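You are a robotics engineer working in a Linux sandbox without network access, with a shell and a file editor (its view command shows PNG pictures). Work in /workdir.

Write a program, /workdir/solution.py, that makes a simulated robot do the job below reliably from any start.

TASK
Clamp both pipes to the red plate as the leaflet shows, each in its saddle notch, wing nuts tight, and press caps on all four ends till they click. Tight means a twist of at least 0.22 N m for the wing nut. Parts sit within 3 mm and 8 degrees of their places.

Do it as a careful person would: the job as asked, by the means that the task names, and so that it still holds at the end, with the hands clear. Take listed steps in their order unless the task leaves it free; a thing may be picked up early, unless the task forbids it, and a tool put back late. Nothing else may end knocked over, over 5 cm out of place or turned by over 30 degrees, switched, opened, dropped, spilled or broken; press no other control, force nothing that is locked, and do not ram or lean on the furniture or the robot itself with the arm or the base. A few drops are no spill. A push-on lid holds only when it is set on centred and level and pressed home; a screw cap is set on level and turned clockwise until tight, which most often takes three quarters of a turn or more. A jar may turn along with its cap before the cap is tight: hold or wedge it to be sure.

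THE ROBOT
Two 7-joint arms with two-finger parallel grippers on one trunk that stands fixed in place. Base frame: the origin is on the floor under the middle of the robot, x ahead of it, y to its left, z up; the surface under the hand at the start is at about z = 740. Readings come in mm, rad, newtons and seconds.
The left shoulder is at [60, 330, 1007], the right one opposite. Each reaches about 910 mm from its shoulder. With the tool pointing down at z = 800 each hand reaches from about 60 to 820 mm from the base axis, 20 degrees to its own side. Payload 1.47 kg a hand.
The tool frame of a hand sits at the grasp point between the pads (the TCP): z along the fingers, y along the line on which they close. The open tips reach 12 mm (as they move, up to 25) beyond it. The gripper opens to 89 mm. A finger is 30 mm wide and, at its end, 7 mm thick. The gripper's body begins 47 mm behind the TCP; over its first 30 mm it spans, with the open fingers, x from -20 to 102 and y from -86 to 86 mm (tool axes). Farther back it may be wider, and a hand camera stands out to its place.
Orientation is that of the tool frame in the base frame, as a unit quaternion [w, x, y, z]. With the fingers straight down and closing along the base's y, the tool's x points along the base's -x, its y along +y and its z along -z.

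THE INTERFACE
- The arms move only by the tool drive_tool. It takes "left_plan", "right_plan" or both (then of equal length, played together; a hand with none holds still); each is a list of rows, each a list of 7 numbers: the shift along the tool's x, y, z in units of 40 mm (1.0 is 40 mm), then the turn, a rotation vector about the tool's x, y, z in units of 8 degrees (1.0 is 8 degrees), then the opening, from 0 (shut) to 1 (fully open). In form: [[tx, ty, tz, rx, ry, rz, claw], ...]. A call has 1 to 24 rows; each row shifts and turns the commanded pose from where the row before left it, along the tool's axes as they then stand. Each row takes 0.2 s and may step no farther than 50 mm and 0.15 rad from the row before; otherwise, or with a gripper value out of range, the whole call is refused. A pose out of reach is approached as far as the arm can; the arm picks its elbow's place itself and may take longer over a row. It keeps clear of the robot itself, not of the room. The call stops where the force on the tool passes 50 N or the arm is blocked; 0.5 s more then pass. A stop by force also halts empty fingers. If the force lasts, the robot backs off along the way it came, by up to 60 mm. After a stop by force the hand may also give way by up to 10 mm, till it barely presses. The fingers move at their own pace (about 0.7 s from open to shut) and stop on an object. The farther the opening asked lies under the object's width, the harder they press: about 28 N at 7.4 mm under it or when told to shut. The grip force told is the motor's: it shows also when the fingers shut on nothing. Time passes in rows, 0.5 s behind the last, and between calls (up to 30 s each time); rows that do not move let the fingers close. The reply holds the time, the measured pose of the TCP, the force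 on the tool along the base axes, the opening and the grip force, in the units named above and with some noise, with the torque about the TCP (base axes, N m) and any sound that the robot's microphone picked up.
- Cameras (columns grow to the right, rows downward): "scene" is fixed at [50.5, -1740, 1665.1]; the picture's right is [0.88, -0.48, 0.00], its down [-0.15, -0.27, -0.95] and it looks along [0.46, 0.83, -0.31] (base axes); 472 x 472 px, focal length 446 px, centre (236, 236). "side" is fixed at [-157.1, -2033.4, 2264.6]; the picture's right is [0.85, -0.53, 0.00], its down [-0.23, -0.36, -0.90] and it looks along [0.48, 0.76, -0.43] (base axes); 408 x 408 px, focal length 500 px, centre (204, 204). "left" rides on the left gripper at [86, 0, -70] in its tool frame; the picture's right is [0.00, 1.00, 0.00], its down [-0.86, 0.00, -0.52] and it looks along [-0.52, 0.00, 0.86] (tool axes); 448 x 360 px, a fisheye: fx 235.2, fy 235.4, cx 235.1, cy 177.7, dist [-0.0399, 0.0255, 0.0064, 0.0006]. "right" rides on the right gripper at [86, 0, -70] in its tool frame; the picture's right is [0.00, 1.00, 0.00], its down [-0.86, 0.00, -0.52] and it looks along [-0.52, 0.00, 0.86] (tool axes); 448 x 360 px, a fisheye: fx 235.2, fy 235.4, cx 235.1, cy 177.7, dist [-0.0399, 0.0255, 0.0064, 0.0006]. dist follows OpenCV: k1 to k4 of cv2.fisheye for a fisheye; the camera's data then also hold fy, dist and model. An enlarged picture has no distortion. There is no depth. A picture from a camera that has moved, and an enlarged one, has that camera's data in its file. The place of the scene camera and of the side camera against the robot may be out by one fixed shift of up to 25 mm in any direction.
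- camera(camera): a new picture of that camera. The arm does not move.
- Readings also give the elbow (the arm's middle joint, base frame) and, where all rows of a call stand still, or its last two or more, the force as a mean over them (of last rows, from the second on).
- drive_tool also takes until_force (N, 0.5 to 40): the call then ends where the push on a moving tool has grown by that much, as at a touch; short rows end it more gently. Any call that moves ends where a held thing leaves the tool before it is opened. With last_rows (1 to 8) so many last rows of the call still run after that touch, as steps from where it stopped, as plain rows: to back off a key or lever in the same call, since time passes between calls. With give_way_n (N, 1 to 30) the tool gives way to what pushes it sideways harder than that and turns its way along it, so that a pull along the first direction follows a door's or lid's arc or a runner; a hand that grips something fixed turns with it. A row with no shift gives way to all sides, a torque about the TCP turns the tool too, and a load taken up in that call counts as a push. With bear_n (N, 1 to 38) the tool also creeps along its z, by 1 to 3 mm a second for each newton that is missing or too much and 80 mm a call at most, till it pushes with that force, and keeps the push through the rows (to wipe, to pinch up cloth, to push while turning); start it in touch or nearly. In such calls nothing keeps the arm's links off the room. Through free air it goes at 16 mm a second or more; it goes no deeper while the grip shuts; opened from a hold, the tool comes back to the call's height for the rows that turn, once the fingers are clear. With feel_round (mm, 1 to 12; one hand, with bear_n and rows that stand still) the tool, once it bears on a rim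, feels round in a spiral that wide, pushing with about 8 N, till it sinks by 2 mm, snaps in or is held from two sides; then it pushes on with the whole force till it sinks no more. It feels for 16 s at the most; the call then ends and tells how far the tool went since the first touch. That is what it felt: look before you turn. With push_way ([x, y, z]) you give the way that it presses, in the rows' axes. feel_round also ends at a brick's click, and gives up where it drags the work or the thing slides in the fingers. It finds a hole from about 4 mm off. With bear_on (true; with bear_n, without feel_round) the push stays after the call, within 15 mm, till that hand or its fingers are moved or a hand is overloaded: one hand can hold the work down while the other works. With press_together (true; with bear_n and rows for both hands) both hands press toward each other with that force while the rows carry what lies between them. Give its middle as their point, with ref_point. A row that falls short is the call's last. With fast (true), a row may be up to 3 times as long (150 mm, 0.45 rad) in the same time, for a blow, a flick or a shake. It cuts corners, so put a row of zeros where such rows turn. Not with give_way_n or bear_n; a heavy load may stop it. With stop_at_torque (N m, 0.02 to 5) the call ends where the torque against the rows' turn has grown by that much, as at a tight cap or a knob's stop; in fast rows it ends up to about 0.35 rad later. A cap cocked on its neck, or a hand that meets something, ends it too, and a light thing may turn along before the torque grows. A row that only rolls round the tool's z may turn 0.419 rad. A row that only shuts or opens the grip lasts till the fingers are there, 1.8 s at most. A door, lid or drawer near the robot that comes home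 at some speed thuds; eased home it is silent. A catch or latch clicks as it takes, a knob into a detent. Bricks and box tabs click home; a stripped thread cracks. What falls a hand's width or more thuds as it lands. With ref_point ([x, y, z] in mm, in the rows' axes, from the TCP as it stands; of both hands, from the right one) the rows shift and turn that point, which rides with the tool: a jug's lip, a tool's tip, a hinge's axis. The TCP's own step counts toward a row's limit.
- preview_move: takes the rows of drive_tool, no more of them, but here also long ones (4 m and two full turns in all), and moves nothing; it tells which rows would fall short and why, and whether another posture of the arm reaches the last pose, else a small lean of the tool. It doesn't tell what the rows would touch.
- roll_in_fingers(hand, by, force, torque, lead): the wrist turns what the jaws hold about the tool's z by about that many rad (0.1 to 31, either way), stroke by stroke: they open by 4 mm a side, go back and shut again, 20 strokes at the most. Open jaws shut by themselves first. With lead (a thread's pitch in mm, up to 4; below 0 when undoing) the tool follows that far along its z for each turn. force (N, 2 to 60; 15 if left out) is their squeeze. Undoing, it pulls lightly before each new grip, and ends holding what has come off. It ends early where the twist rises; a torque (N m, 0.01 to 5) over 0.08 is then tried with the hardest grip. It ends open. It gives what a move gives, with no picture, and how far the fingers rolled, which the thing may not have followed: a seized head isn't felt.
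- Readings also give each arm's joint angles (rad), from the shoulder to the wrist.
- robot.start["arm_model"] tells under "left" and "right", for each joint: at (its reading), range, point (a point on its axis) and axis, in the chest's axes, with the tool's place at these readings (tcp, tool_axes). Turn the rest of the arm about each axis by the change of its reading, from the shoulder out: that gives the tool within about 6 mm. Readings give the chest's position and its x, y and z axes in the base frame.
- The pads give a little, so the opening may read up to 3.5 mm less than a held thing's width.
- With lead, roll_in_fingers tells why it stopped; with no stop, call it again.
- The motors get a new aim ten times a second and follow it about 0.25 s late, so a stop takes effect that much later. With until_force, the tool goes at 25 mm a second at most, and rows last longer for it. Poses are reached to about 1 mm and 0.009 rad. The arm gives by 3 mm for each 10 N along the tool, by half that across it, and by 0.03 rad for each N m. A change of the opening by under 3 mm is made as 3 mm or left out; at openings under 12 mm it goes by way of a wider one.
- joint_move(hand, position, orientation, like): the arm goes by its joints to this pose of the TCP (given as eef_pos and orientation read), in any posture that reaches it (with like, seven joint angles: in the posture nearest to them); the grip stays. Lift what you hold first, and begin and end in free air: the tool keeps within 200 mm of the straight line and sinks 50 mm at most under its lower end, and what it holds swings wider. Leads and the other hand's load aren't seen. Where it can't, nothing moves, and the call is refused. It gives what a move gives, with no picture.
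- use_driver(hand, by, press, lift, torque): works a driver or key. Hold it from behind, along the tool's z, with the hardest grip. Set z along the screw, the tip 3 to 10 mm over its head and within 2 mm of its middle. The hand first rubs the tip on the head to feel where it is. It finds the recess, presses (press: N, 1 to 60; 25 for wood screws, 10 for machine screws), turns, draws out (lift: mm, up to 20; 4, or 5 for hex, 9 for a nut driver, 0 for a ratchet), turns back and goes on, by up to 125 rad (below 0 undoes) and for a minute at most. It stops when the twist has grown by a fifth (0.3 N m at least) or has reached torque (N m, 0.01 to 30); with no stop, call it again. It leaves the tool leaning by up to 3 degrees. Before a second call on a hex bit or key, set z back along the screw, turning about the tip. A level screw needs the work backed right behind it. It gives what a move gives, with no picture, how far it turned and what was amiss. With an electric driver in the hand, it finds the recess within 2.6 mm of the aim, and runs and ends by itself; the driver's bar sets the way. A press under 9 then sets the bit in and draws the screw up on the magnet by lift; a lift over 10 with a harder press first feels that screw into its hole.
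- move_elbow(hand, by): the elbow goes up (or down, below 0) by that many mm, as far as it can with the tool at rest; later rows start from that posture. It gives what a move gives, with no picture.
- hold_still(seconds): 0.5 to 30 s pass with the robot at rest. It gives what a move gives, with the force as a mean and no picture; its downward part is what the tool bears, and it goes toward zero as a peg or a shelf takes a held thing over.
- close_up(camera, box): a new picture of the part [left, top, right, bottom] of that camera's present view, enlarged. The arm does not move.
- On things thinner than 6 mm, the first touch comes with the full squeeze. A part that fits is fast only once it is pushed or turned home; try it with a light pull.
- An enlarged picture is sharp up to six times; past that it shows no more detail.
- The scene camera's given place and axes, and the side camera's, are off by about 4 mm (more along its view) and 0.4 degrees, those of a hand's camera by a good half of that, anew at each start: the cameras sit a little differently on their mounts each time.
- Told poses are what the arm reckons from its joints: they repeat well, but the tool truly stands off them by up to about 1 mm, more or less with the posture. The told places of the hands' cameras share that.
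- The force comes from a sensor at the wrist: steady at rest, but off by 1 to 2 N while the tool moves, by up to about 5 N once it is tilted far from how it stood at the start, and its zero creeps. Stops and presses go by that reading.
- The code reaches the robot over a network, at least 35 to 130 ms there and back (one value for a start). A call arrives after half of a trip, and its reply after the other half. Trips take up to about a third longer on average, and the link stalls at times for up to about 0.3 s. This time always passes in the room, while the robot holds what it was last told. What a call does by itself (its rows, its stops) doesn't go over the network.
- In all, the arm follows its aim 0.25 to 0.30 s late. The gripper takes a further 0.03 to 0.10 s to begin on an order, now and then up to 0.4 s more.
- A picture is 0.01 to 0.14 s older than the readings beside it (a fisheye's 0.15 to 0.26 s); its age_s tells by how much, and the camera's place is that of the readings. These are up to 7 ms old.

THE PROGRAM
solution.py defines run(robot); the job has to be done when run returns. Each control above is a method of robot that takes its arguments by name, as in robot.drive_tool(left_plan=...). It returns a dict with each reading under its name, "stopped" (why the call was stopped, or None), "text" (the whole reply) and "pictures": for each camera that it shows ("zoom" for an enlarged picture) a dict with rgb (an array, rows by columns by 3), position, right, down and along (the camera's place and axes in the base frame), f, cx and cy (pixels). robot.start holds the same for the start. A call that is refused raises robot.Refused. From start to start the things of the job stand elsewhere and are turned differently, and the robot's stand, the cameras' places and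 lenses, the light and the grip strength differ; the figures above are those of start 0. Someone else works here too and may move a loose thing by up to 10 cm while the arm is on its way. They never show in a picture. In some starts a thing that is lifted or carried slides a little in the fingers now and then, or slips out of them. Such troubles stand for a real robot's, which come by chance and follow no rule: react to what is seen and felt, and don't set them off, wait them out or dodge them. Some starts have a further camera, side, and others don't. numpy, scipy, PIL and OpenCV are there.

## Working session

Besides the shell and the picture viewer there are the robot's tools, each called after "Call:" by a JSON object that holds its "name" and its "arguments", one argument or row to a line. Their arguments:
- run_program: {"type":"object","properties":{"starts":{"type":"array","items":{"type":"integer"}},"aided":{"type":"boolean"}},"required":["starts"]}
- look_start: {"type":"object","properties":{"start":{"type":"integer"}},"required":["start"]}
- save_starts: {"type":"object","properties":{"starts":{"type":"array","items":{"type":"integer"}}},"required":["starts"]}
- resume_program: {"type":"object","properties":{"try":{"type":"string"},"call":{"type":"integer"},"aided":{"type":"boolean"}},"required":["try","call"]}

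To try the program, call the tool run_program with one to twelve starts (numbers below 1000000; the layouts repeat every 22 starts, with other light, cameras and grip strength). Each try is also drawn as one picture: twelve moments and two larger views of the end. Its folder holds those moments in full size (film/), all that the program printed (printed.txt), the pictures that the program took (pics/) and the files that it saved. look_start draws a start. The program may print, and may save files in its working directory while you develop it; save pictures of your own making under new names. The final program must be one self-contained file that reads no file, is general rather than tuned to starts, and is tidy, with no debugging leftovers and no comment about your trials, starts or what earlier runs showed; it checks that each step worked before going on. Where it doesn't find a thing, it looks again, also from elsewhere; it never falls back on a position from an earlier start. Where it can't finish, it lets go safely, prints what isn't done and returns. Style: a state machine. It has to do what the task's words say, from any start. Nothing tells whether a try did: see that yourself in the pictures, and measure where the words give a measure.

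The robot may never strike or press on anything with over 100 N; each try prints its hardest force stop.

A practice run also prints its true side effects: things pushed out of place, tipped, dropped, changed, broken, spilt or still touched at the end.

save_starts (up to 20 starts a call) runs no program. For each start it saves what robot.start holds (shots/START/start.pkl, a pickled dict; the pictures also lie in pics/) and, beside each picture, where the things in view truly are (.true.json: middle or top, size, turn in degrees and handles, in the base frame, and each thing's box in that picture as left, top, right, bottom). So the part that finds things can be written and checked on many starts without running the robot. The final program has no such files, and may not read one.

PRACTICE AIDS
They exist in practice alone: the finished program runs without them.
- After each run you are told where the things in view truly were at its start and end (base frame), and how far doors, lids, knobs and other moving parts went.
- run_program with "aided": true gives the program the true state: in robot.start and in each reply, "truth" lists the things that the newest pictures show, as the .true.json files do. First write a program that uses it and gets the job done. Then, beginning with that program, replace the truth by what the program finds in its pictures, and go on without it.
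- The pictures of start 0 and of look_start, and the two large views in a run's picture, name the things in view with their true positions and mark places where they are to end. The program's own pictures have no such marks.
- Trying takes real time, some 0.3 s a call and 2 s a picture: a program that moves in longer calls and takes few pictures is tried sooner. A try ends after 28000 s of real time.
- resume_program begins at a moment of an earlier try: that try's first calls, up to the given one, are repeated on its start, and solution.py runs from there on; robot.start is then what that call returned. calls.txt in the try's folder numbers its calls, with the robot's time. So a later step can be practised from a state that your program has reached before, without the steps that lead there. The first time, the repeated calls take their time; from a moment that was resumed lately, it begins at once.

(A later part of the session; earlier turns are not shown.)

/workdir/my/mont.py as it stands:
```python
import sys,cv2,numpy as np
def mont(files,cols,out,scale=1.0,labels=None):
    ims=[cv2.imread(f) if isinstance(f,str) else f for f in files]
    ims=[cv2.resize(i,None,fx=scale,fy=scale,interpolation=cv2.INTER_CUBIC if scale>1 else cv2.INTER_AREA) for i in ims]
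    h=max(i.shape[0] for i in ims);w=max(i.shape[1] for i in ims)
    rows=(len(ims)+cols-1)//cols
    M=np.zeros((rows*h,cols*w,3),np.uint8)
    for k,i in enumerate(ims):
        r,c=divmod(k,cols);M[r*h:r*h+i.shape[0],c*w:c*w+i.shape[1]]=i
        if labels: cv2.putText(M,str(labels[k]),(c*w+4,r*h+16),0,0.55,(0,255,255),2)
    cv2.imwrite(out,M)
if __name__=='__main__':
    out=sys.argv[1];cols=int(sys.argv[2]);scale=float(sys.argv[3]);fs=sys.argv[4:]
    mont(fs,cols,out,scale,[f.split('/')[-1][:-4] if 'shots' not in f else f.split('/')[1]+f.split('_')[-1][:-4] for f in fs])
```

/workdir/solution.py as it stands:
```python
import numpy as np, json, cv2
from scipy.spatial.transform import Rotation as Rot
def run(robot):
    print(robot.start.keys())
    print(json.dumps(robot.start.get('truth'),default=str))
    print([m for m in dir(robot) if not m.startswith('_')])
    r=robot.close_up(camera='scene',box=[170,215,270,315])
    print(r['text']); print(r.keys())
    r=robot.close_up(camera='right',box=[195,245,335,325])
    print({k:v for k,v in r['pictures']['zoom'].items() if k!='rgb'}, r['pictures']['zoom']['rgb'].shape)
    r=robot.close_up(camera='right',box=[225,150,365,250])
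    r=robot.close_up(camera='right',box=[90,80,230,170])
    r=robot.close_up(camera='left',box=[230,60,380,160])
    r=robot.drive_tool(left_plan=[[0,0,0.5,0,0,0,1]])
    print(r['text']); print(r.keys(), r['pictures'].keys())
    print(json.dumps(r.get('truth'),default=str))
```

View /workdir/my/a.png

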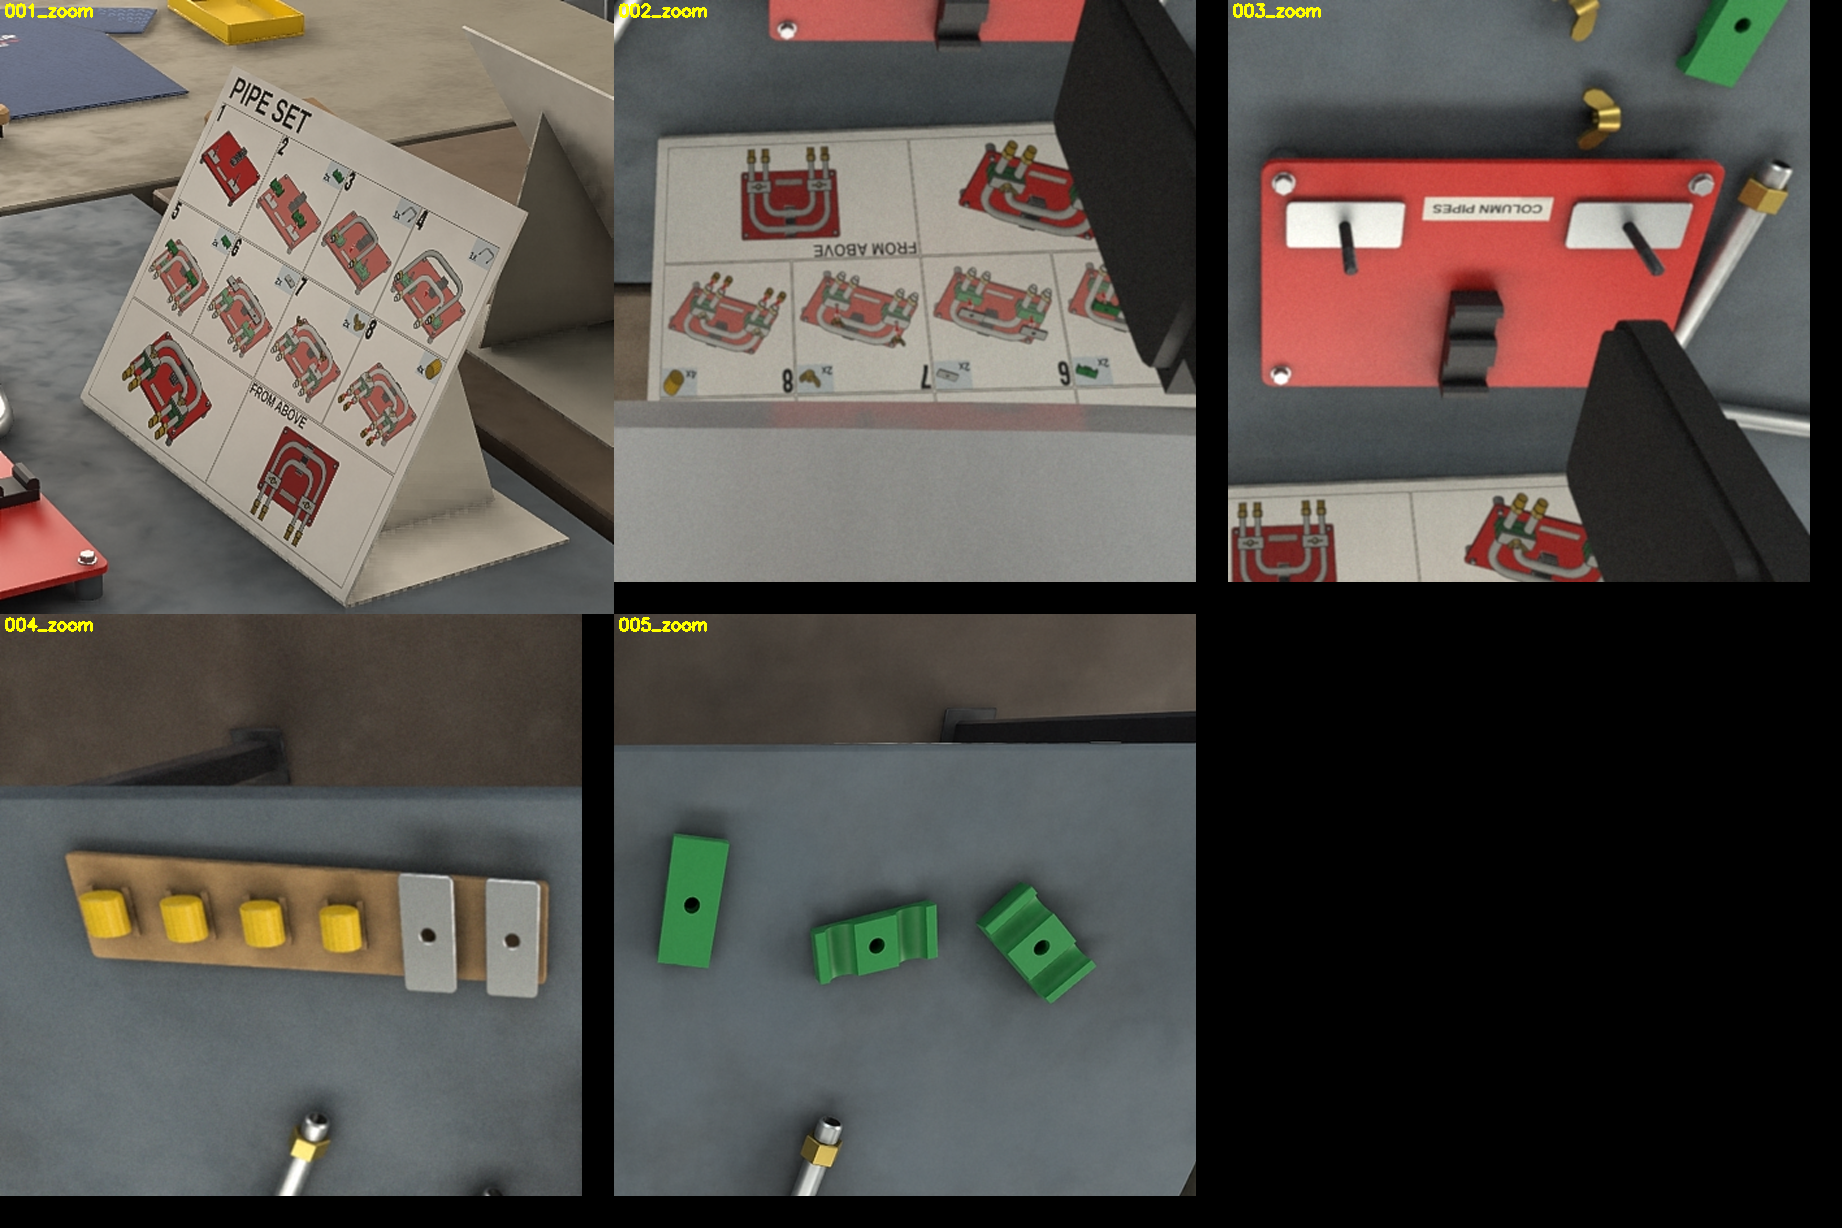

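View /workdir/runs/003_start0/film.png

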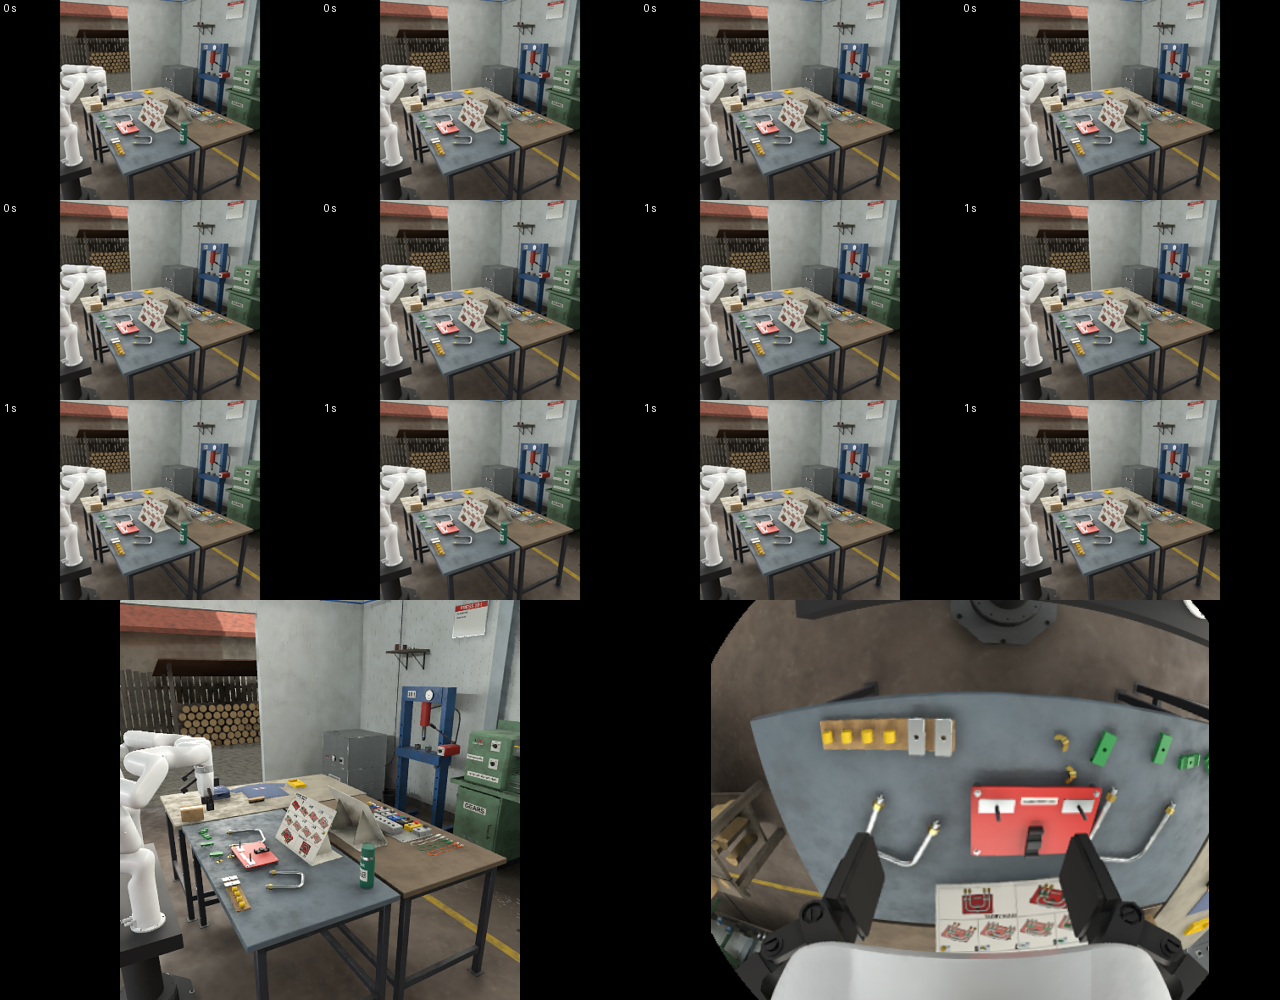

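```bash
cd /workdir; cat > my/lib.py <<'E'
import numpy as np, json, cv2, pickle
from scipy.spatial.transform import Rotation as Rot
np.set_printoptions(precision=2,suppress=True,linewidth=160)
def unit(v):
    v=np.asarray(v,float); return v/np.linalg.norm(v)
def Rz(a): return Rot.from_rotvec([0,0,a]).as_matrix()
def Ry(a): return Rot.from_rotvec([0,a,0]).as_matrix()
def Rx(a): return Rot.from_rotvec([a,0,0]).as_matrix()
DOWN=np.diag([-1.,1.,-1.])
D=np.radians
def down(yaw=0,pitch=0): return Rz(yaw)@Ry(-pitch)@DOWN   # pitch>0: fingers lean forward
def project(cam,P):
    P=np.atleast_2d(P)-np.asarray(cam['position'])
    x,y,z=P@np.asarray(cam['right']),P@np.asarray(cam['down']),P@np.asarray(cam['along'])
    if cam.get('model')=='fisheye':
        r=np.hypot(x,y)+1e-12; t=np.arctan2(r,z); k=cam['dist']
        td=t*(1+k[0]*t**2+k[1]*t**4+k[2]*t**6+k[3]*t**8)
        return np.c_[cam['cx']+cam['f']*td*x/r,cam['cy']+cam['fy']*td*y/r]
    return np.c_[cam['cx']+cam['f']*x/z,cam['cy']+cam['f']*y/z]
def rays(cam,uv):
    uv=np.atleast_2d(np.asarray(uv,float))
    x=(uv[:,0]-cam['cx'])/cam['f'];y=(uv[:,1]-cam['cy'])/cam.get('fy',cam['f'])
    if cam.get('model')=='fisheye':
        td=np.hypot(x,y)+1e-12;t=td.copy();k=cam['dist']
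        for _ in range(12): t=td/(1+k[0]*t**2+k[1]*t**4+k[2]*t**6+k[3]*t**8)
        d=np.c_[np.sin(t)*x/td,np.sin(t)*y/td,np.cos(t)]
    else:
        d=np.c_[x,y,np.ones_like(x)]; d/=np.linalg.norm(d,axis=1)[:,None]
    return d@np.array([cam['right'],cam['down'],cam['along']])
def onz(cam,uv,z):
    d=rays(cam,uv);c=np.asarray(cam['position']);return c+d*((z-c[2])/d[:,2])[:,None]
def tri(obs):
    A=np.zeros((3,3));b=np.zeros(3)
    for cam,uv in obs:
        d=rays(cam,uv)[0];M=np.eye(3)-np.outer(d,d);A+=M;b+=M@np.asarray(cam['position'])
    return np.linalg.solve(A,b)
class Bot:
    def __init__(s,robot):
        s.r=robot;s.s=robot.start;s.claw={h:min(1,robot.start[h+'_width']/88.9) for h in('left','right')};s.n=0
    def pose(s,h):
        q=s.s[h+'_orientation'];return np.array(s.s[h+'_eef_pos'],float),Rot.from_quat([q[1],q[2],q[3],q[0]]).as_matrix()
    def rows(s,h,way,step=45,turn=0.14):
        p,R=s.pose(h);out=[]
        for (p1,R1) in way:
            p1=np.asarray(p1,float);rv=Rot.from_matrix(R.T@R1).as_rotvec()
            n=max(1,int(np.ceil(max(np.linalg.norm(p1-p)/step,np.linalg.norm(rv)/turn))))
            dR=Rot.from_rotvec(rv/n).as_matrix();dp=(p1-p)/n
            for i in range(n):
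                out.append(list(R.T@dp/40)+list(rv/n/D(8))+[s.claw[h]]);R=R@dR
            p=p1
        return [[float(x) for x in r] for r in out]
    def drive(s,h,rows,**k):
        for i in range(0,len(rows),24):
            s.s=s.r.drive_tool(**{h+'_plan':rows[i:i+24]},**k)
            if s.s['stopped']: print('STOP',s.s['stopped']);break
        return s.s
    def go(s,h,p,R=None,w=None,step=45,**k):
        if R is None:R=s.pose(h)[1]
        if w is not None:s.claw[h]=w/88.9
        r=s.drive(h,s.rows(h,[(p,R)],step),**k)
        q,Q=s.pose(h)
        print(h,'go',np.asarray(p,float),'err',q-p,'rot',np.degrees(Rot.from_matrix(Q@R.T).as_rotvec()),'F',s.s[h+'_contact_force'],'w',s.s[h+'_width'])
        return r
    def grip(s,h,w):
        s.claw[h]=w/88.9;r=s.drive(h,[[0,0,0,0,0,0,s.claw[h]]]);print(h,'grip',w,r[h+'_width'],r[h+'_grasp_force'],r[h+'_contact_force']);return r
    def cam(s,h):
        return s.r.camera(camera=h)['pictures'][h]
    def zoom(s,h,cam,P,mm):
        uv=project(cam,P)[0];d=np.linalg.norm(np.asarray(P)-cam['position']);a=cam['f']*mm/d/2
        H,W=cam['rgb'].shape[:2]
        box=[max(0,uv[0]-a),max(0,uv[1]-a),min(W,uv[0]+a),min(H,uv[1]+a)]
        return s.r.close_up(camera=h,box=[int(round(b)) for b in box])['pictures']['zoom']
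    def view(s,h,P,R,dist=170,up=0.2):
        # camera sees P `up` rad above its axis
        c=np.array([86,0,-70.]);a=np.arctan2(0.52,0.86)-up;d=np.array([-np.sin(a),0,np.cos(a)])
        s.go(h,np.asarray(P)-R@(c+d*dist),R);return s.cam(h)
E
python3 - <<'E'
import sys;sys.path.insert(0,'my')
from lib import *
d=pickle.load(open('shots/0/start.pkl','rb'));L=d['pictures']['left'];R=d['pictures']['right']
for n,l,r in [('sad',(168,104),(354,134)),('sad2',(254,96),(405,134)),('nut',(124,103),(316,128)),('nut2',(142,134),(324,156)),('cover',(45,114),(209,123)),('bolt',(170,153),(347,174)),('bolt2',(73,157),(239,174)),('stud',(147,178),(336,197)),('studb',(154,166),(331,185))]:
    print(n,tri([(L,l),(R,r)]))
for uv in [(105,123),(161,123),(152,180),(203,202),(170,236),(290,212),(203,256),(202,316)]: print(uv,onz(R,uv,745))
for uv in [(310,109),(354,113),(197,150),(300,167),(230,230),(84,240),(215,243)]: print(uv,onz(L,uv,745))
E
```

```text
sad [438.01 126.84 748.38]
sad2 [427.66 283.68 742.6 ]
nut [429.95  34.8  745.95]
nut2 [495.95  64.38 744.58]
cover [ 423.24 -181.97  753.84]
bolt [531.26 124.5  762.17]
bolt2 [ 534.43 -123.12  758.08]
stud [561.38  85.67 807.11]
studb [558.11  87.63 765.49]
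(105, 123) [[ 410.89 -415.37  745.  ]]
(161, 123) [[ 420.74 -281.44  745.  ]]
(152, 180) [[ 556.6  -323.73  745.  ]]
(203, 202) [[ 617.52 -207.1   745.  ]]
(170, 236) [[ 737.84 -310.    745.  ]]
(290, 212) [[649.58   5.52 745.  ]]
(203, 256) [[ 818.25 -224.77  745.  ]]
(202, 316) [[1251.21 -273.75  745.  ]]
(310, 109) [[448.28 389.93 745.  ]]
(354, 113) [[448.11 486.24 745.  ]]
(197, 150) [[535.45 174.83 745.  ]]
(300, 167) [[572.75 384.58 745.  ]]
(230, 230) [[748.64 237.44 745.  ]]
(84, 240) [[ 828.98 -226.23  745.  ]]
(215, 243) [[796.74 197.89 745.  ]]
```

```bash
cd /workdir; cat > my/mk.sh <<'E'
#!/bin/bash
cat my/lib.py $1 > solution.py
E
chmod +x my/mk.sh
cat > my/e1.py <<'E'
def run(robot):
    b=Bot(robot)
    # leaflet
    b.go('left',[430,330,1090])
    b.go('right',[600,-10,1000],down(0,D(20)))
    c=b.cam('right')
    for box in ([100,40,370,310],):
        robot.close_up(camera='right',box=box)
    for y in (100,0,-100):
      for x,z in ((830,800),(900,920)):
        b.zoom('right',c,[x,y,z],170)
    # plate
    c=b.view('right',[590,0,765],down(),300); b.zoom('right',c,[590,0,765],300)
    for P in ([558,87,780],[560,-85,780],[640,0,770]): b.zoom('right',c,P,100)
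    for P,mm in (([495,64,745],70),([430,35,745],70),([423,-200,754],130),([420,-300,750],110),([560,-320,745],70)):
        c=b.view('right',P,down(),210); b.zoom('right',c,P,mm)
    b.go('right',[400,-300,1000],down())
    for P,mm in (([438,127,748],90),([448,390,748],90),([535,175,748],70)):
        c=b.view('left',P,down(),210); b.zoom('left',c,P,mm)
E
my/mk.sh my/e1.py
```

```text
(no output)
```

Call:
{"name": "run_program", "arguments": {
  "starts": [0]
}}

```text
start 0: the program ran to its end; ended at 27 s after 41 calls; force stops 0; side effects: none; picture: runs/004_start0/film.png
truly, at the start (base frame, mm): 
truly, at the end (base frame, mm): 
left go [ 430.  330. 1090.] err [-0.4 -0.3 -0.1] rot [-0.11  0.    0.  ] F [-0.2, -0.5, -0.1] w 88.9
right go [ 600.  -10. 1000.] err [-0.8  1.2  1. ] rot [ 0.23 -0.04  0.04] F [0.2, 0.0, -0.1] w 88.9
right go [574.87   0.   977.44] err [ 1.23 -1.   -1.04] rot [-0.11 -0.11  0.11] F [0.2, 0.1, 0.0] w 88.9
right go [510.21  64.   872.71] err [-0.21  0.5  -0.21] rot [-0.23  0.    0.  ] F [-0.1, 0.3, 0.1] w 88.9
right go [445.21  35.   872.71] err [ 0.29 -0.4  -0.01] rot [0.23 0.23 0.  ] F [-0.1, 0.3, 0.0] w 88.9
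right go [ 438.21 -200.    881.71] err [-1.01  0.4   0.69] rot [-0.34 -0.34 -0.23] F [0.1, 0.0, 0.1] w 88.9
right go [ 435.21 -300.    877.71] err [-0.21  0.4  -1.01] rot [0.23 0.23 0.11] F [-0.1, -0.1, 0.4] w 88.9
right go [ 575.21 -320.    872.71] err [-0.11 -0.7   1.19] rot [0. 0. 0.] F [-0.1, 0.2, 0.0] w 88.9
right go [ 400. -300. 1000.] err [ 0.7 -0.4 -0.9] rot [ 0.   -0.11  0.11] F [0.1, 0.1, 0.0] w 88.9
left go [453.21 127.   875.71] err [-0.21  0.6  -0.71] rot [0.23 0.11 0.  ] F [-0.1, 0.2, 0.0] w 88.9
left go [463.21 390.   875.71] err [-0.01 -0.5   0.09] rot [-0.34 -0.11 -0.11] F [0.2, -0.1, -0.2] w 88.9
left go [550.21 175.   875.71] err [ 1.09  1.5  -0.31] rot [0.34 0.   0.11] F [0.3, 0.1, -0.1] w 88.9
```

```bash
cd /workdir; ls runs/004_start0/pics/*.png; P=runs/004_start0/pics; python3 my/mont.py my/a.png 4 1 $(ls $P/*.png | grep -v 000_ | head -12);  python3 my/mont.py my/b.png 4 1 $(ls $P/*zoom.png | tail -12)
```

```text
runs/004_start0/pics/000_left.png
runs/004_start0/pics/000_right.png
runs/004_start0/pics/000_scene.png
runs/004_start0/pics/000_side.png
runs/004_start0/pics/003_right.png
runs/004_start0/pics/004_zoom.png
runs/004_start0/pics/005_zoom.png
runs/004_start0/pics/006_zoom.png
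runs/004_start0/pics/007_zoom.png
runs/004_start0/pics/008_zoom.png
runs/004_start0/pics/009_zoom.png
runs/004_start0/pics/010_zoom.png
runs/004_start0/pics/013_right.png
runs/004_start0/pics/014_zoom.png
runs/004_start0/pics/015_zoom.png
runs/004_start0/pics/016_zoom.png
runs/004_start0/pics/017_zoom.png
runs/004_start0/pics/019_right.png
runs/004_start0/pics/020_zoom.png
runs/004_start0/pics/022_right.png
runs/004_start0/pics/023_zoom.png
runs/004_start0/pics/026_right.png
runs/004_start0/pics/027_zoom.png
runs/004_start0/pics/029_right.png
runs/004_start0/pics/030_zoom.png
runs/004_start0/pics/032_right.png
runs/004_start0/pics/033_zoom.png
runs/004_start0/pics/037_left.png
runs/004_start0/pics/038_zoom.png
runs/004_start0/pics/041_left.png
runs/004_start0/pics/042_zoom.png
runs/004_start0/pics/044_left.png
runs/004_start0/pics/045_zoom.png
```

View /workdir/my/a.png

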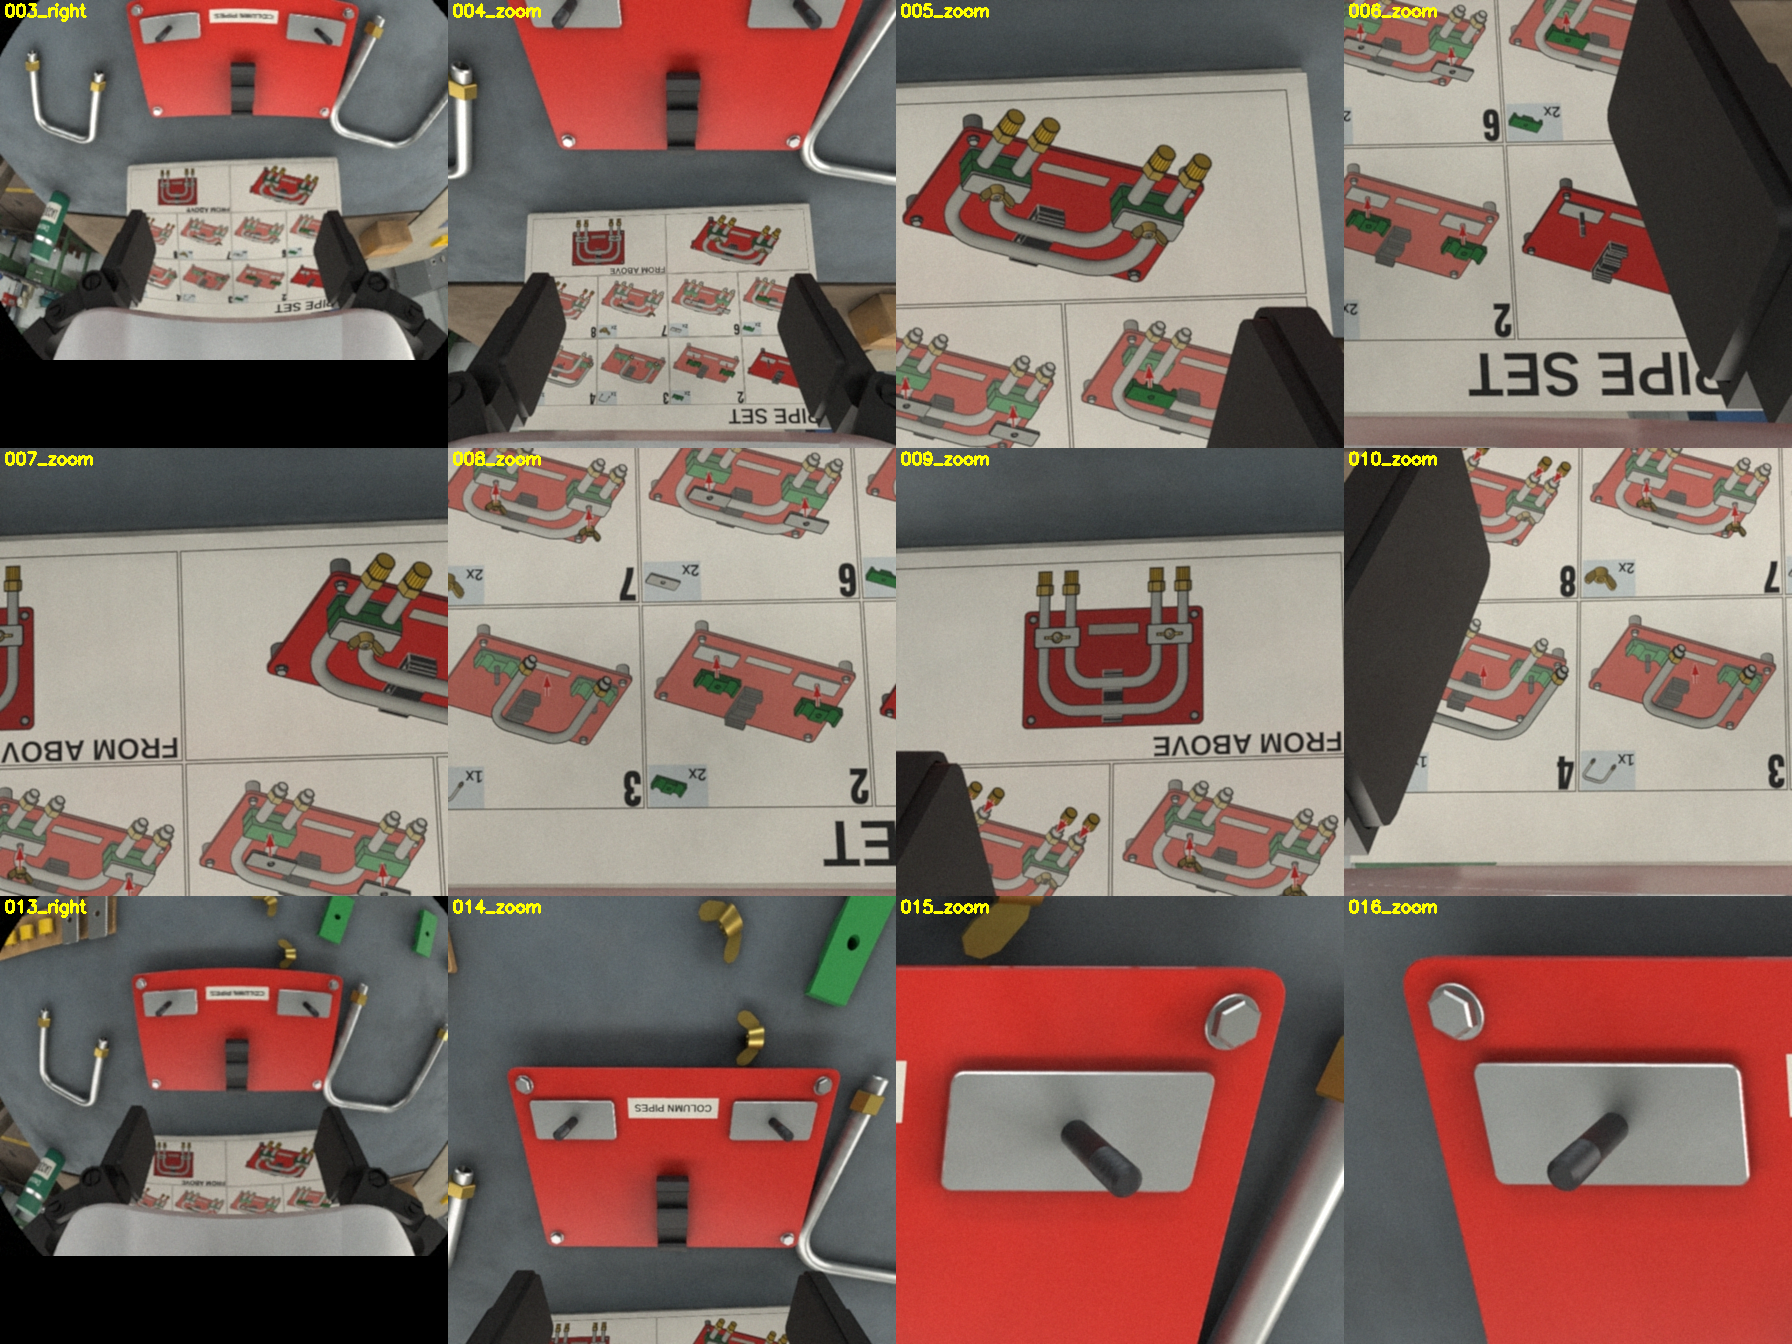

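View /workdir/my/b.png

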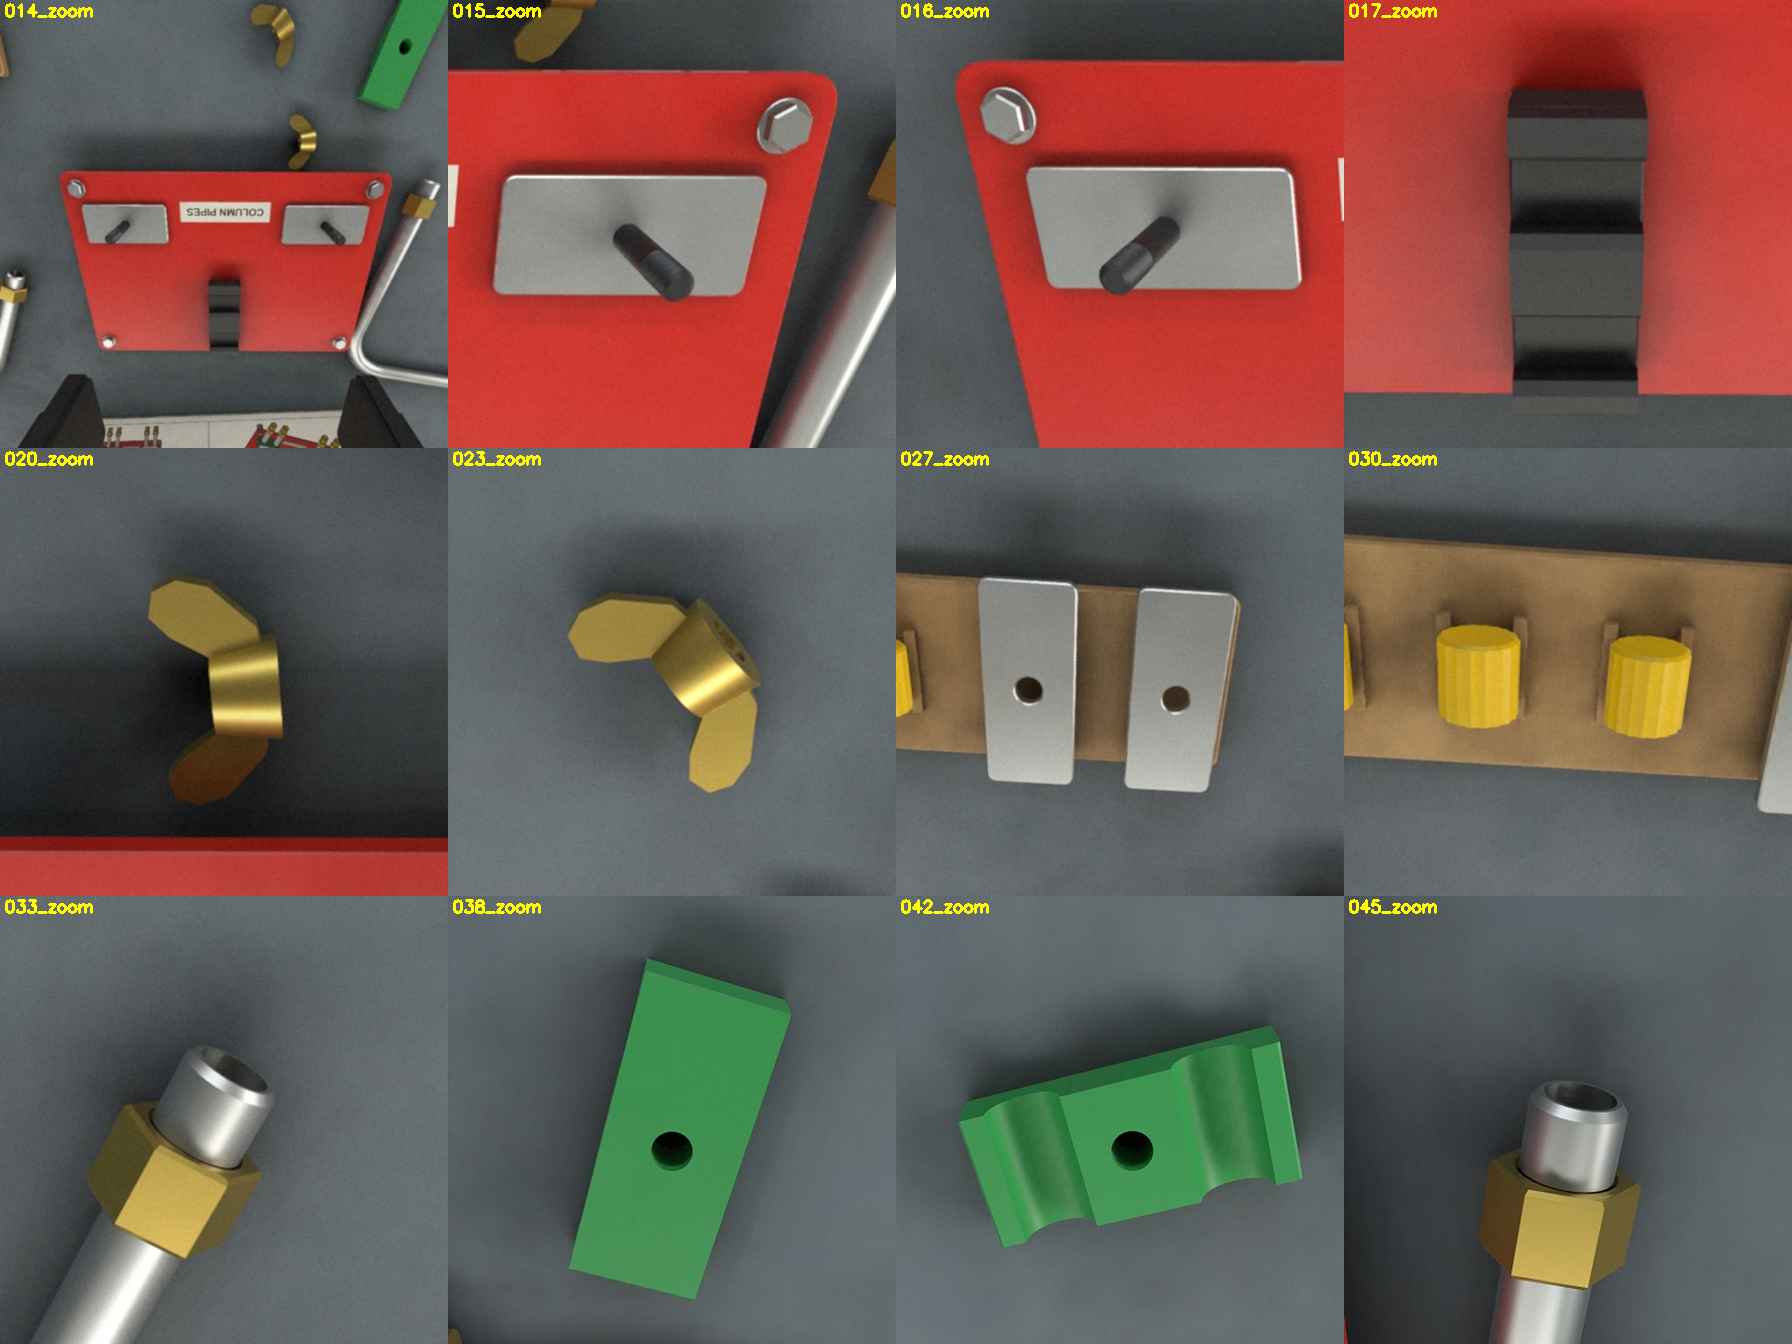

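```bash
cd /workdir; cat > my/e2.py <<'E'
def run(robot):
    b=Bot(robot)
    b.go('left',[430,400,1090])
    def shot(name,h,P,R,dist,mm,up=0.2):
        c=b.view(h,P,R,dist,up); z=b.zoom(h,c,P,mm); out.append((name,z,c,b.pose(h)))
    out=[]
    h='right'
    for yaw in (0,60,120,180,-60):
        shot('plate',h,[600,0,765],down(D(yaw)),290,330)
        c=out[-1][2]
        for P in ([558,87,785],[560,-87,785],[650,0,770]): out.append(('pz',b.zoom(h,c,P,90),c,b.pose(h)))
        if yaw==180: 
            b.go(h,b.pose(h)[0],down(D(90)));b.go(h,b.pose(h)[0],down(0))
    b.go(h,[450,-100,950],down(0))
    shot('stud',h,[560,-87,785],down(0,D(35)),220,90,0.1)
    shot('rest',h,[650,0,775],down(D(70),D(30)),260,90,0.1)
    b.go(h,[450,-100,950],down(0))
    for P,mm,n in (([420,-200,754],130,'cover'),([415,-300,750],90,'cap')):
        for yaw,pi in ((0,35),(80,30),(170,25)):
            shot(n,h,P,down(D(yaw),D(pi)),220,mm,0.1)
        b.go(h,[450,-200,950],down(D(90)));b.go(h,[450,-200,950],down(0))
    for yaw,pi in ((0,-10),(80,0),(170,0)):
        shot('pipe',h,[650,-270,748],down(D(yaw),D(pi)),300,250,0.2)
    b.go(h,[450,-300,1000],down(D(90)));b.go(h,[450,-300,1000],down(0))
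    pickle.dump(out,open('views_r.pkl','wb'))
    out=[];h='left'
    for yaw,pi in ((0,-10),(-80,0),(-170,0)):
        shot('pipe',h,[650,280,748],down(D(yaw),D(pi)),300,300,0.2)
    b.go(h,[450,300,1000],down(D(-90)));b.go(h,[450,300,1000],down(0))
    for P,mm,n in (([448,390,748],90,'low'),([428,284,748],90,'up'),([430,35,745],55,'nut')):
        for yaw,pi in ((0,-15),(0,35),(-80,35),(-135,30)):
            shot(n,h,P,down(D(yaw),D(pi)),220,mm,0.1)
        b.go(h,[450,200,950],down(D(-70)));b.go(h,[450,200,950],down(0))
    pickle.dump(out,open('views_l.pkl','wb'))
E
my/mk.sh my/e2.py
```

```text
(no output)
```

Call:
{"name": "run_program", "arguments": {
  "starts": [0]
}}

```text
start 0: the program ran to its end; ended at 103 s after 127 calls; force stops 0; side effects: none; picture: runs/005_start0/film.png
truly, at the start (base frame, mm): 
truly, at the end (base frame, mm): 
88.9
right go [ 450. -300. 1000.] err [ 0.4 -1.   0.6] rot [-0.11 -0.34  0.23] F [-0.3, -0.2, 0.2] w 88.9
left go [671.99 280.   959.84] err [ 0.91 -0.1  -0.04] rot [-0.02  0.1  -0.23] F [0.7, 0.2, -0.6] w 88.9
left go [647.37 294.9  960.44] err [15.03 -8.   -0.54] rot [ 4.1   4.89 48.57] F [-0.4, -0.1, -0.6] w 88.9
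left go [664.9  282.63 960.44] err [-2.9   3.27 -0.04] rot [  8.11   0.71 137.97] F [0.2, -0.4, -0.4] w 88.9
left go [ 450.  300. 1000.] err [208.6 -12.6 -39.5] rot [ 4.74  4.57 57.5 ] F [0.1, 0.1, -0.4] w 88.9
left go [ 450.  300. 1000.] err [ 0.1  0.3 -0.4] rot [-0.11  0.23  0.11] F [0.3, -0.3, 0.0] w 88.9
left go [473.13 390.   874.49] err [ 0.87 -0.5   0.11] rot [-0.34 -0.18  0.04] F [-0.1, 0.0, -0.4] w 88.9
left go [367.25 390.   848.55] err [-0.25 -0.4   1.15] rot [ 0.43  0.09 -0.22] F [0.2, -0.2, -0.2] w 88.9
left go [433.98 469.52 848.55] err [-0.08  0.48 -1.65] rot [-0.22  0.25  0.04] F [0.0, 0.3, -0.1] w 88.9
left go [498.68 440.68 855.21] err [1.12 0.02 2.09] rot [ 0.18 -0.47 -0.09] F [-0.2, -0.1, -0.1] w 88.9
left go [450. 200. 950.] err [ 0.5  1.1 -0.2] rot [0.   0.   0.11] F [0.1, 0.3, -0.6] w 88.9
left go [450. 200. 950.] err [-1.6 -0.3 -0.4] rot [ 0.   -0.23 -0.11] F [0.2, -0.2, -0.1] w 88.9
left go [453.13 284.   874.49] err [-0.43 -0.6  -0.39] rot [-0.36  0.29 -0.07] F [0.2, -0.2, 0.4] w 88.9
left go [347.25 284.   848.55] err [-0.85  0.5  -0.35] rot [0.04 0.2  0.25] F [0.1, -0.4, -0.6] w 88.9
left go [413.98 363.52 848.55] err [ 0.52 -0.02  0.45] rot [-0.07 -0.3   0.12] F [0.0, 0.1, 0.1] w 88.9
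left go [478.68 334.68 855.21] err [-0.18 -0.58  0.19] rot [ 0.38  0.12 -0.3 ] F [0.1, 0.2, -0.3] w 88.9
left go [450. 200. 950.] err [  7.5  38.7 -26.1] rot [ -9.6    1.94 -17.44] F [0.0, 0.0, -0.1] w 88.9
left go [450. 200. 950.] err [  4.5  32.7 -21. ] rot [ -8.7   -4.29 -71.65] F [0.1, 0.0, -0.1] w 88.9
left go [455.13  35.   871.49] err [ -1.93 190.2   54.01] rot [-17.81 -17.2  -66.03] F [0.1, -0.1, 0.0] w 88.9
left go [349.25  35.   845.55] err [ 58.75 111.1   47.65] rot [  6.29  15.33 -39.86] F [0.1, 0.0, -0.1] w 88.9
left go [415.98 114.52 845.55] err [ 0.62  0.28 -0.05] rot [-0.14 -0.33 -0.21] F [-0.2, -0.1, 0.0] w 88.9
left go [480.68  85.68 852.21] err [-11.38   6.02  -1.41] rot [-1.18  0.54  8.55] F [-0.2, 0.0, -0.2] w 88.9
left go [450. 200. 950.] err [  8.  -52.1 -49.2] rot [-16.81   1.71 -27.18] F [-0.1, 0.0, 0.0] w 88.9
left go [450. 200. 950.] err [  5.7 -36.9 -35.1] rot [-12.74  -6.99 -70.71] F [0.2, 0.0, 0.0] w 88.9
```

```bash
cd /workdir; ls runs/005_start0; head -40 runs/005_start0/printed.txt; python3 - <<'E'
import sys,pickle;sys.path.insert(0,'my')
from mont import mont
for s in 'rl':
    v=pickle.load(open(f'runs/005_start0/views_{s}.pkl','rb'))
    ims=[x[1]['rgb'][:,:,::-1].copy() for x in v];lab=[f'{s}{i} {x[0]}' for i,x in enumerate(v)]
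    if s=='r':
        mont(ims[:20],4,'my/a.png',0.8,lab[:20]);mont(ims[20:],4,'my/b.png',1,lab[20:])
    else: mont(ims,4,'my/c.png',1,lab)
E
```

```text
calls.txt
film
film.png
pics
printed.txt
solution.py
views_l.pkl
views_r.pkl
left go [ 430.  400. 1090.] err [-0.5  0.4  0.3] rot [-0.11  0.    0.  ] F [0.0, -0.1, 0.4] w 88.9
right go [588.24   0.   968.03] err [ 1.06 -0.    0.17] rot [0. 0. 0.] F [0.2, 0.6, 0.4] w 88.9
right go [594.12 -10.18 968.03] err [ 0.38 -0.92  0.57] rot [ 0.43 -0.28 -2.  ] F [-0.2, 0.5, -0.1] w 88.9
right go [605.88 -10.18 968.03] err [-12.58   0.48  -0.13] rot [  0.22   0.15 -61.85] F [0.1, 0.2, 0.1] w 88.9
right go [611.76  -0.   968.03] err [-18.46  -9.7   -0.23] rot [   0.      0.14 -121.85] F [0.2, 0.3, 0.0] w 88.9
right go [593.3  -9.7 967.8] err [-0.1  0.  -0.1] rot [  0.16   0.16 -31.85] F [0.2, 0.3, 0.1] w 88.9
right go [593.2  -9.7 967.7] err [ 0.3 -0.4  0. ] rot [-0.34 -0.23  0.11] F [-0.1, 0.1, 0.1] w 88.9
right go [594.12  10.18 968.03] err [-0.52  0.32 -0.13] rot [0.02 0.26 0.41] F [0.5, -0.2, -0.4] w 88.9
right go [ 450. -100.  950.] err [ 0.2  0.1 -0.8] rot [ 0.46 -0.46 -0.23] F [0.3, 0.1, -0.1] w 88.9
right go [479.25 -87.   885.55] err [-0.55  0.3  -0.05] rot [-0.51  0.45  0.08] F [-0.1, 0.2, 0.1] w 88.9
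right go [614.22 -98.3  904.91] err [-21.52   1.5   -2.71] rot [  0.53  -0.57 -11.2 ] F [0.0, 0.3, 0.0] w 88.9
right go [ 450. -100.  950.] err [ 0.1  0.  -0.4] rot [-0.11 -0.34  0.11] F [0.2, 0.0, -0.1] w 88.9
right go [ 339.25 -200.    854.55] err [-0.75  0.2  -0.95] rot [ 0.54  0.09 -0.19] F [-0.2, -0.1, -0.1] w 88.9
right go [ 407.55 -270.59  861.21] err [-49.25  50.69  -4.91] rot [  2.56  -2.89 -57.62] F [-0.1, -0.1, 0.1] w 88.9
right go [ 481.12 -210.78  867.05] err [-122.92   -9.02  -10.75] rot [  11.64    0.58 -146.74] F [-0.2, 0.0, 0.1] w 88.9
right go [ 450. -200.  950.] err [-25.7  -4.8 -25.8] rot [  8.31  -5.87 -18.9 ] F [0.0, -0.1, 0.2] w 88.9
right go [ 450. -200.  950.] err [-1.2  0.  -1.3] rot [ 0.   -0.11 -0.11] F [-0.1, 0.0, 0.1] w 88.9
right go [ 334.25 -300.    850.55] err [22.65 20.2  20.55] rot [0.22 7.34 0.07] F [0.1, -0.1, 0.1] w 88.9
right go [ 402.55 -370.59  857.21] err [-38.15  76.29  11.69] rot [ -1.33   1.69 -67.37] F [-0.2, -0.2, 0.3] w 88.9
right go [ 476.12 -310.78  863.05] err [-111.62   16.48    5.85] rot [   4.17    0.48 -156.76] F [0.0, 0.0, 0.2] w 88.9
right go [ 450. -200.  950.] err [-23.3 -25.4 -20.4] rot [  6.44  -4.97 -20.55] F [0.0, 0.0, 0.0] w 88.9
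right go [ 450. -200.  950.] err [ 0.2 -0.6  0.1] rot [0.   0.34 0.11] F [0.0, 0.2, -0.1] w 88.9
right go [ 671.99 -270.    959.84] err [-0.39 -0.4   0.16] rot [ 0.22 -0.02 -0.13] F [-1.0, 0.2, -0.2] w 88.9
right go [ 647.37 -284.9   960.44] err [13.73  9.5  -0.34] rot [ -3.94   4.7  -46.79] F [0.1, 0.3, 0.1] w 88.9
right go [ 664.9  -272.63  960.44] err [-3.8  -3.07 -0.54] rot [  -7.64    0.52 -136.79] F [0.1, 0.0, 0.0] w 88.9
right go [ 450. -300. 1000.] err [201.2  22.7 -39.4] rot [ -3.96   4.13 -55.37] F [-0.5, 0.3, -0.2] w 88.9
right go [ 450. -300. 1000.] err [ 0.4 -1.   0.6] rot [-0.11 -0.34  0.23] F [-0.3, -0.2, 0.2] w 88.9
left go [671.99 280.   959.84] err [ 0.91 -0.1  -0.04] rot [-0.02  0.1  -0.23] F [0.7, 0.2, -0.6] w 88.9
left go [647.37 294.9  960.44] err [15.03 -8.   -0.54] rot [ 4.1   4.89 48.57] F [-0.4, -0.1, -0.6] w 88.9
left go [664.9  282.63 960.44] err [-2.9   3.27 -0.04] rot [  8.11   0.71 137.97] F [0.2, -0.4, -0.4] w 88.9
left go [ 450.  300. 1000.] err [208.6 -12.6 -39.5] rot [ 4.74  4.57 57.5 ] F [0.1, 0.1, -0.4] w 88.9
left go [ 450.  300. 1000.] err [ 0.1  0.3 -0.4] rot [-0.11  0.23  0.11] F [0.3, -0.3, 0.0] w 88.9
left go [473.13 390.   874.49] err [ 0.87 -0.5   0.11] rot [-0.34 -0.18  0.04] F [-0.1, 0.0, -0.4] w 88.9
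left go [367.25 390.   848.55] err [-0.25 -0.4   1.15] rot [ 0.43  0.09 -0.22] F [0.2, -0.2, -0.2] w 88.9
left go [433.98 469.52 848.55] err [-0.08  0.48 -1.65] rot [-0.22  0.25  0.04] F [0.0, 0.3, -0.1] w 88.9
left go [498.68 440.68 855.21] err [1.12 0.02 2.09] rot [ 0.18 -0.47 -0.09] F [-0.2, -0.1, -0.1] w 88.9
left go [450. 200. 950.] err [ 0.5  1.1 -0.2] rot [0.   0.   0.11] F [0.1, 0.3, -0.6] w 88.9
left go [450. 200. 950.] err [-1.6 -0.3 -0.4] rot [ 0.   -0.23 -0.11] F [0.2, -0.2, -0.1] w 88.9
left go [453.13 284.   874.49] err [-0.43 -0.6  -0.39] rot [-0.36  0.29 -0.07] F [0.2, -0.2, 0.4] w 88.9
left go [347.25 284.   848.55] err [-0.85  0.5  -0.35] rot [0.04 0.2  0.25] F [0.1, -0.4, -0.6] w 88.9
```

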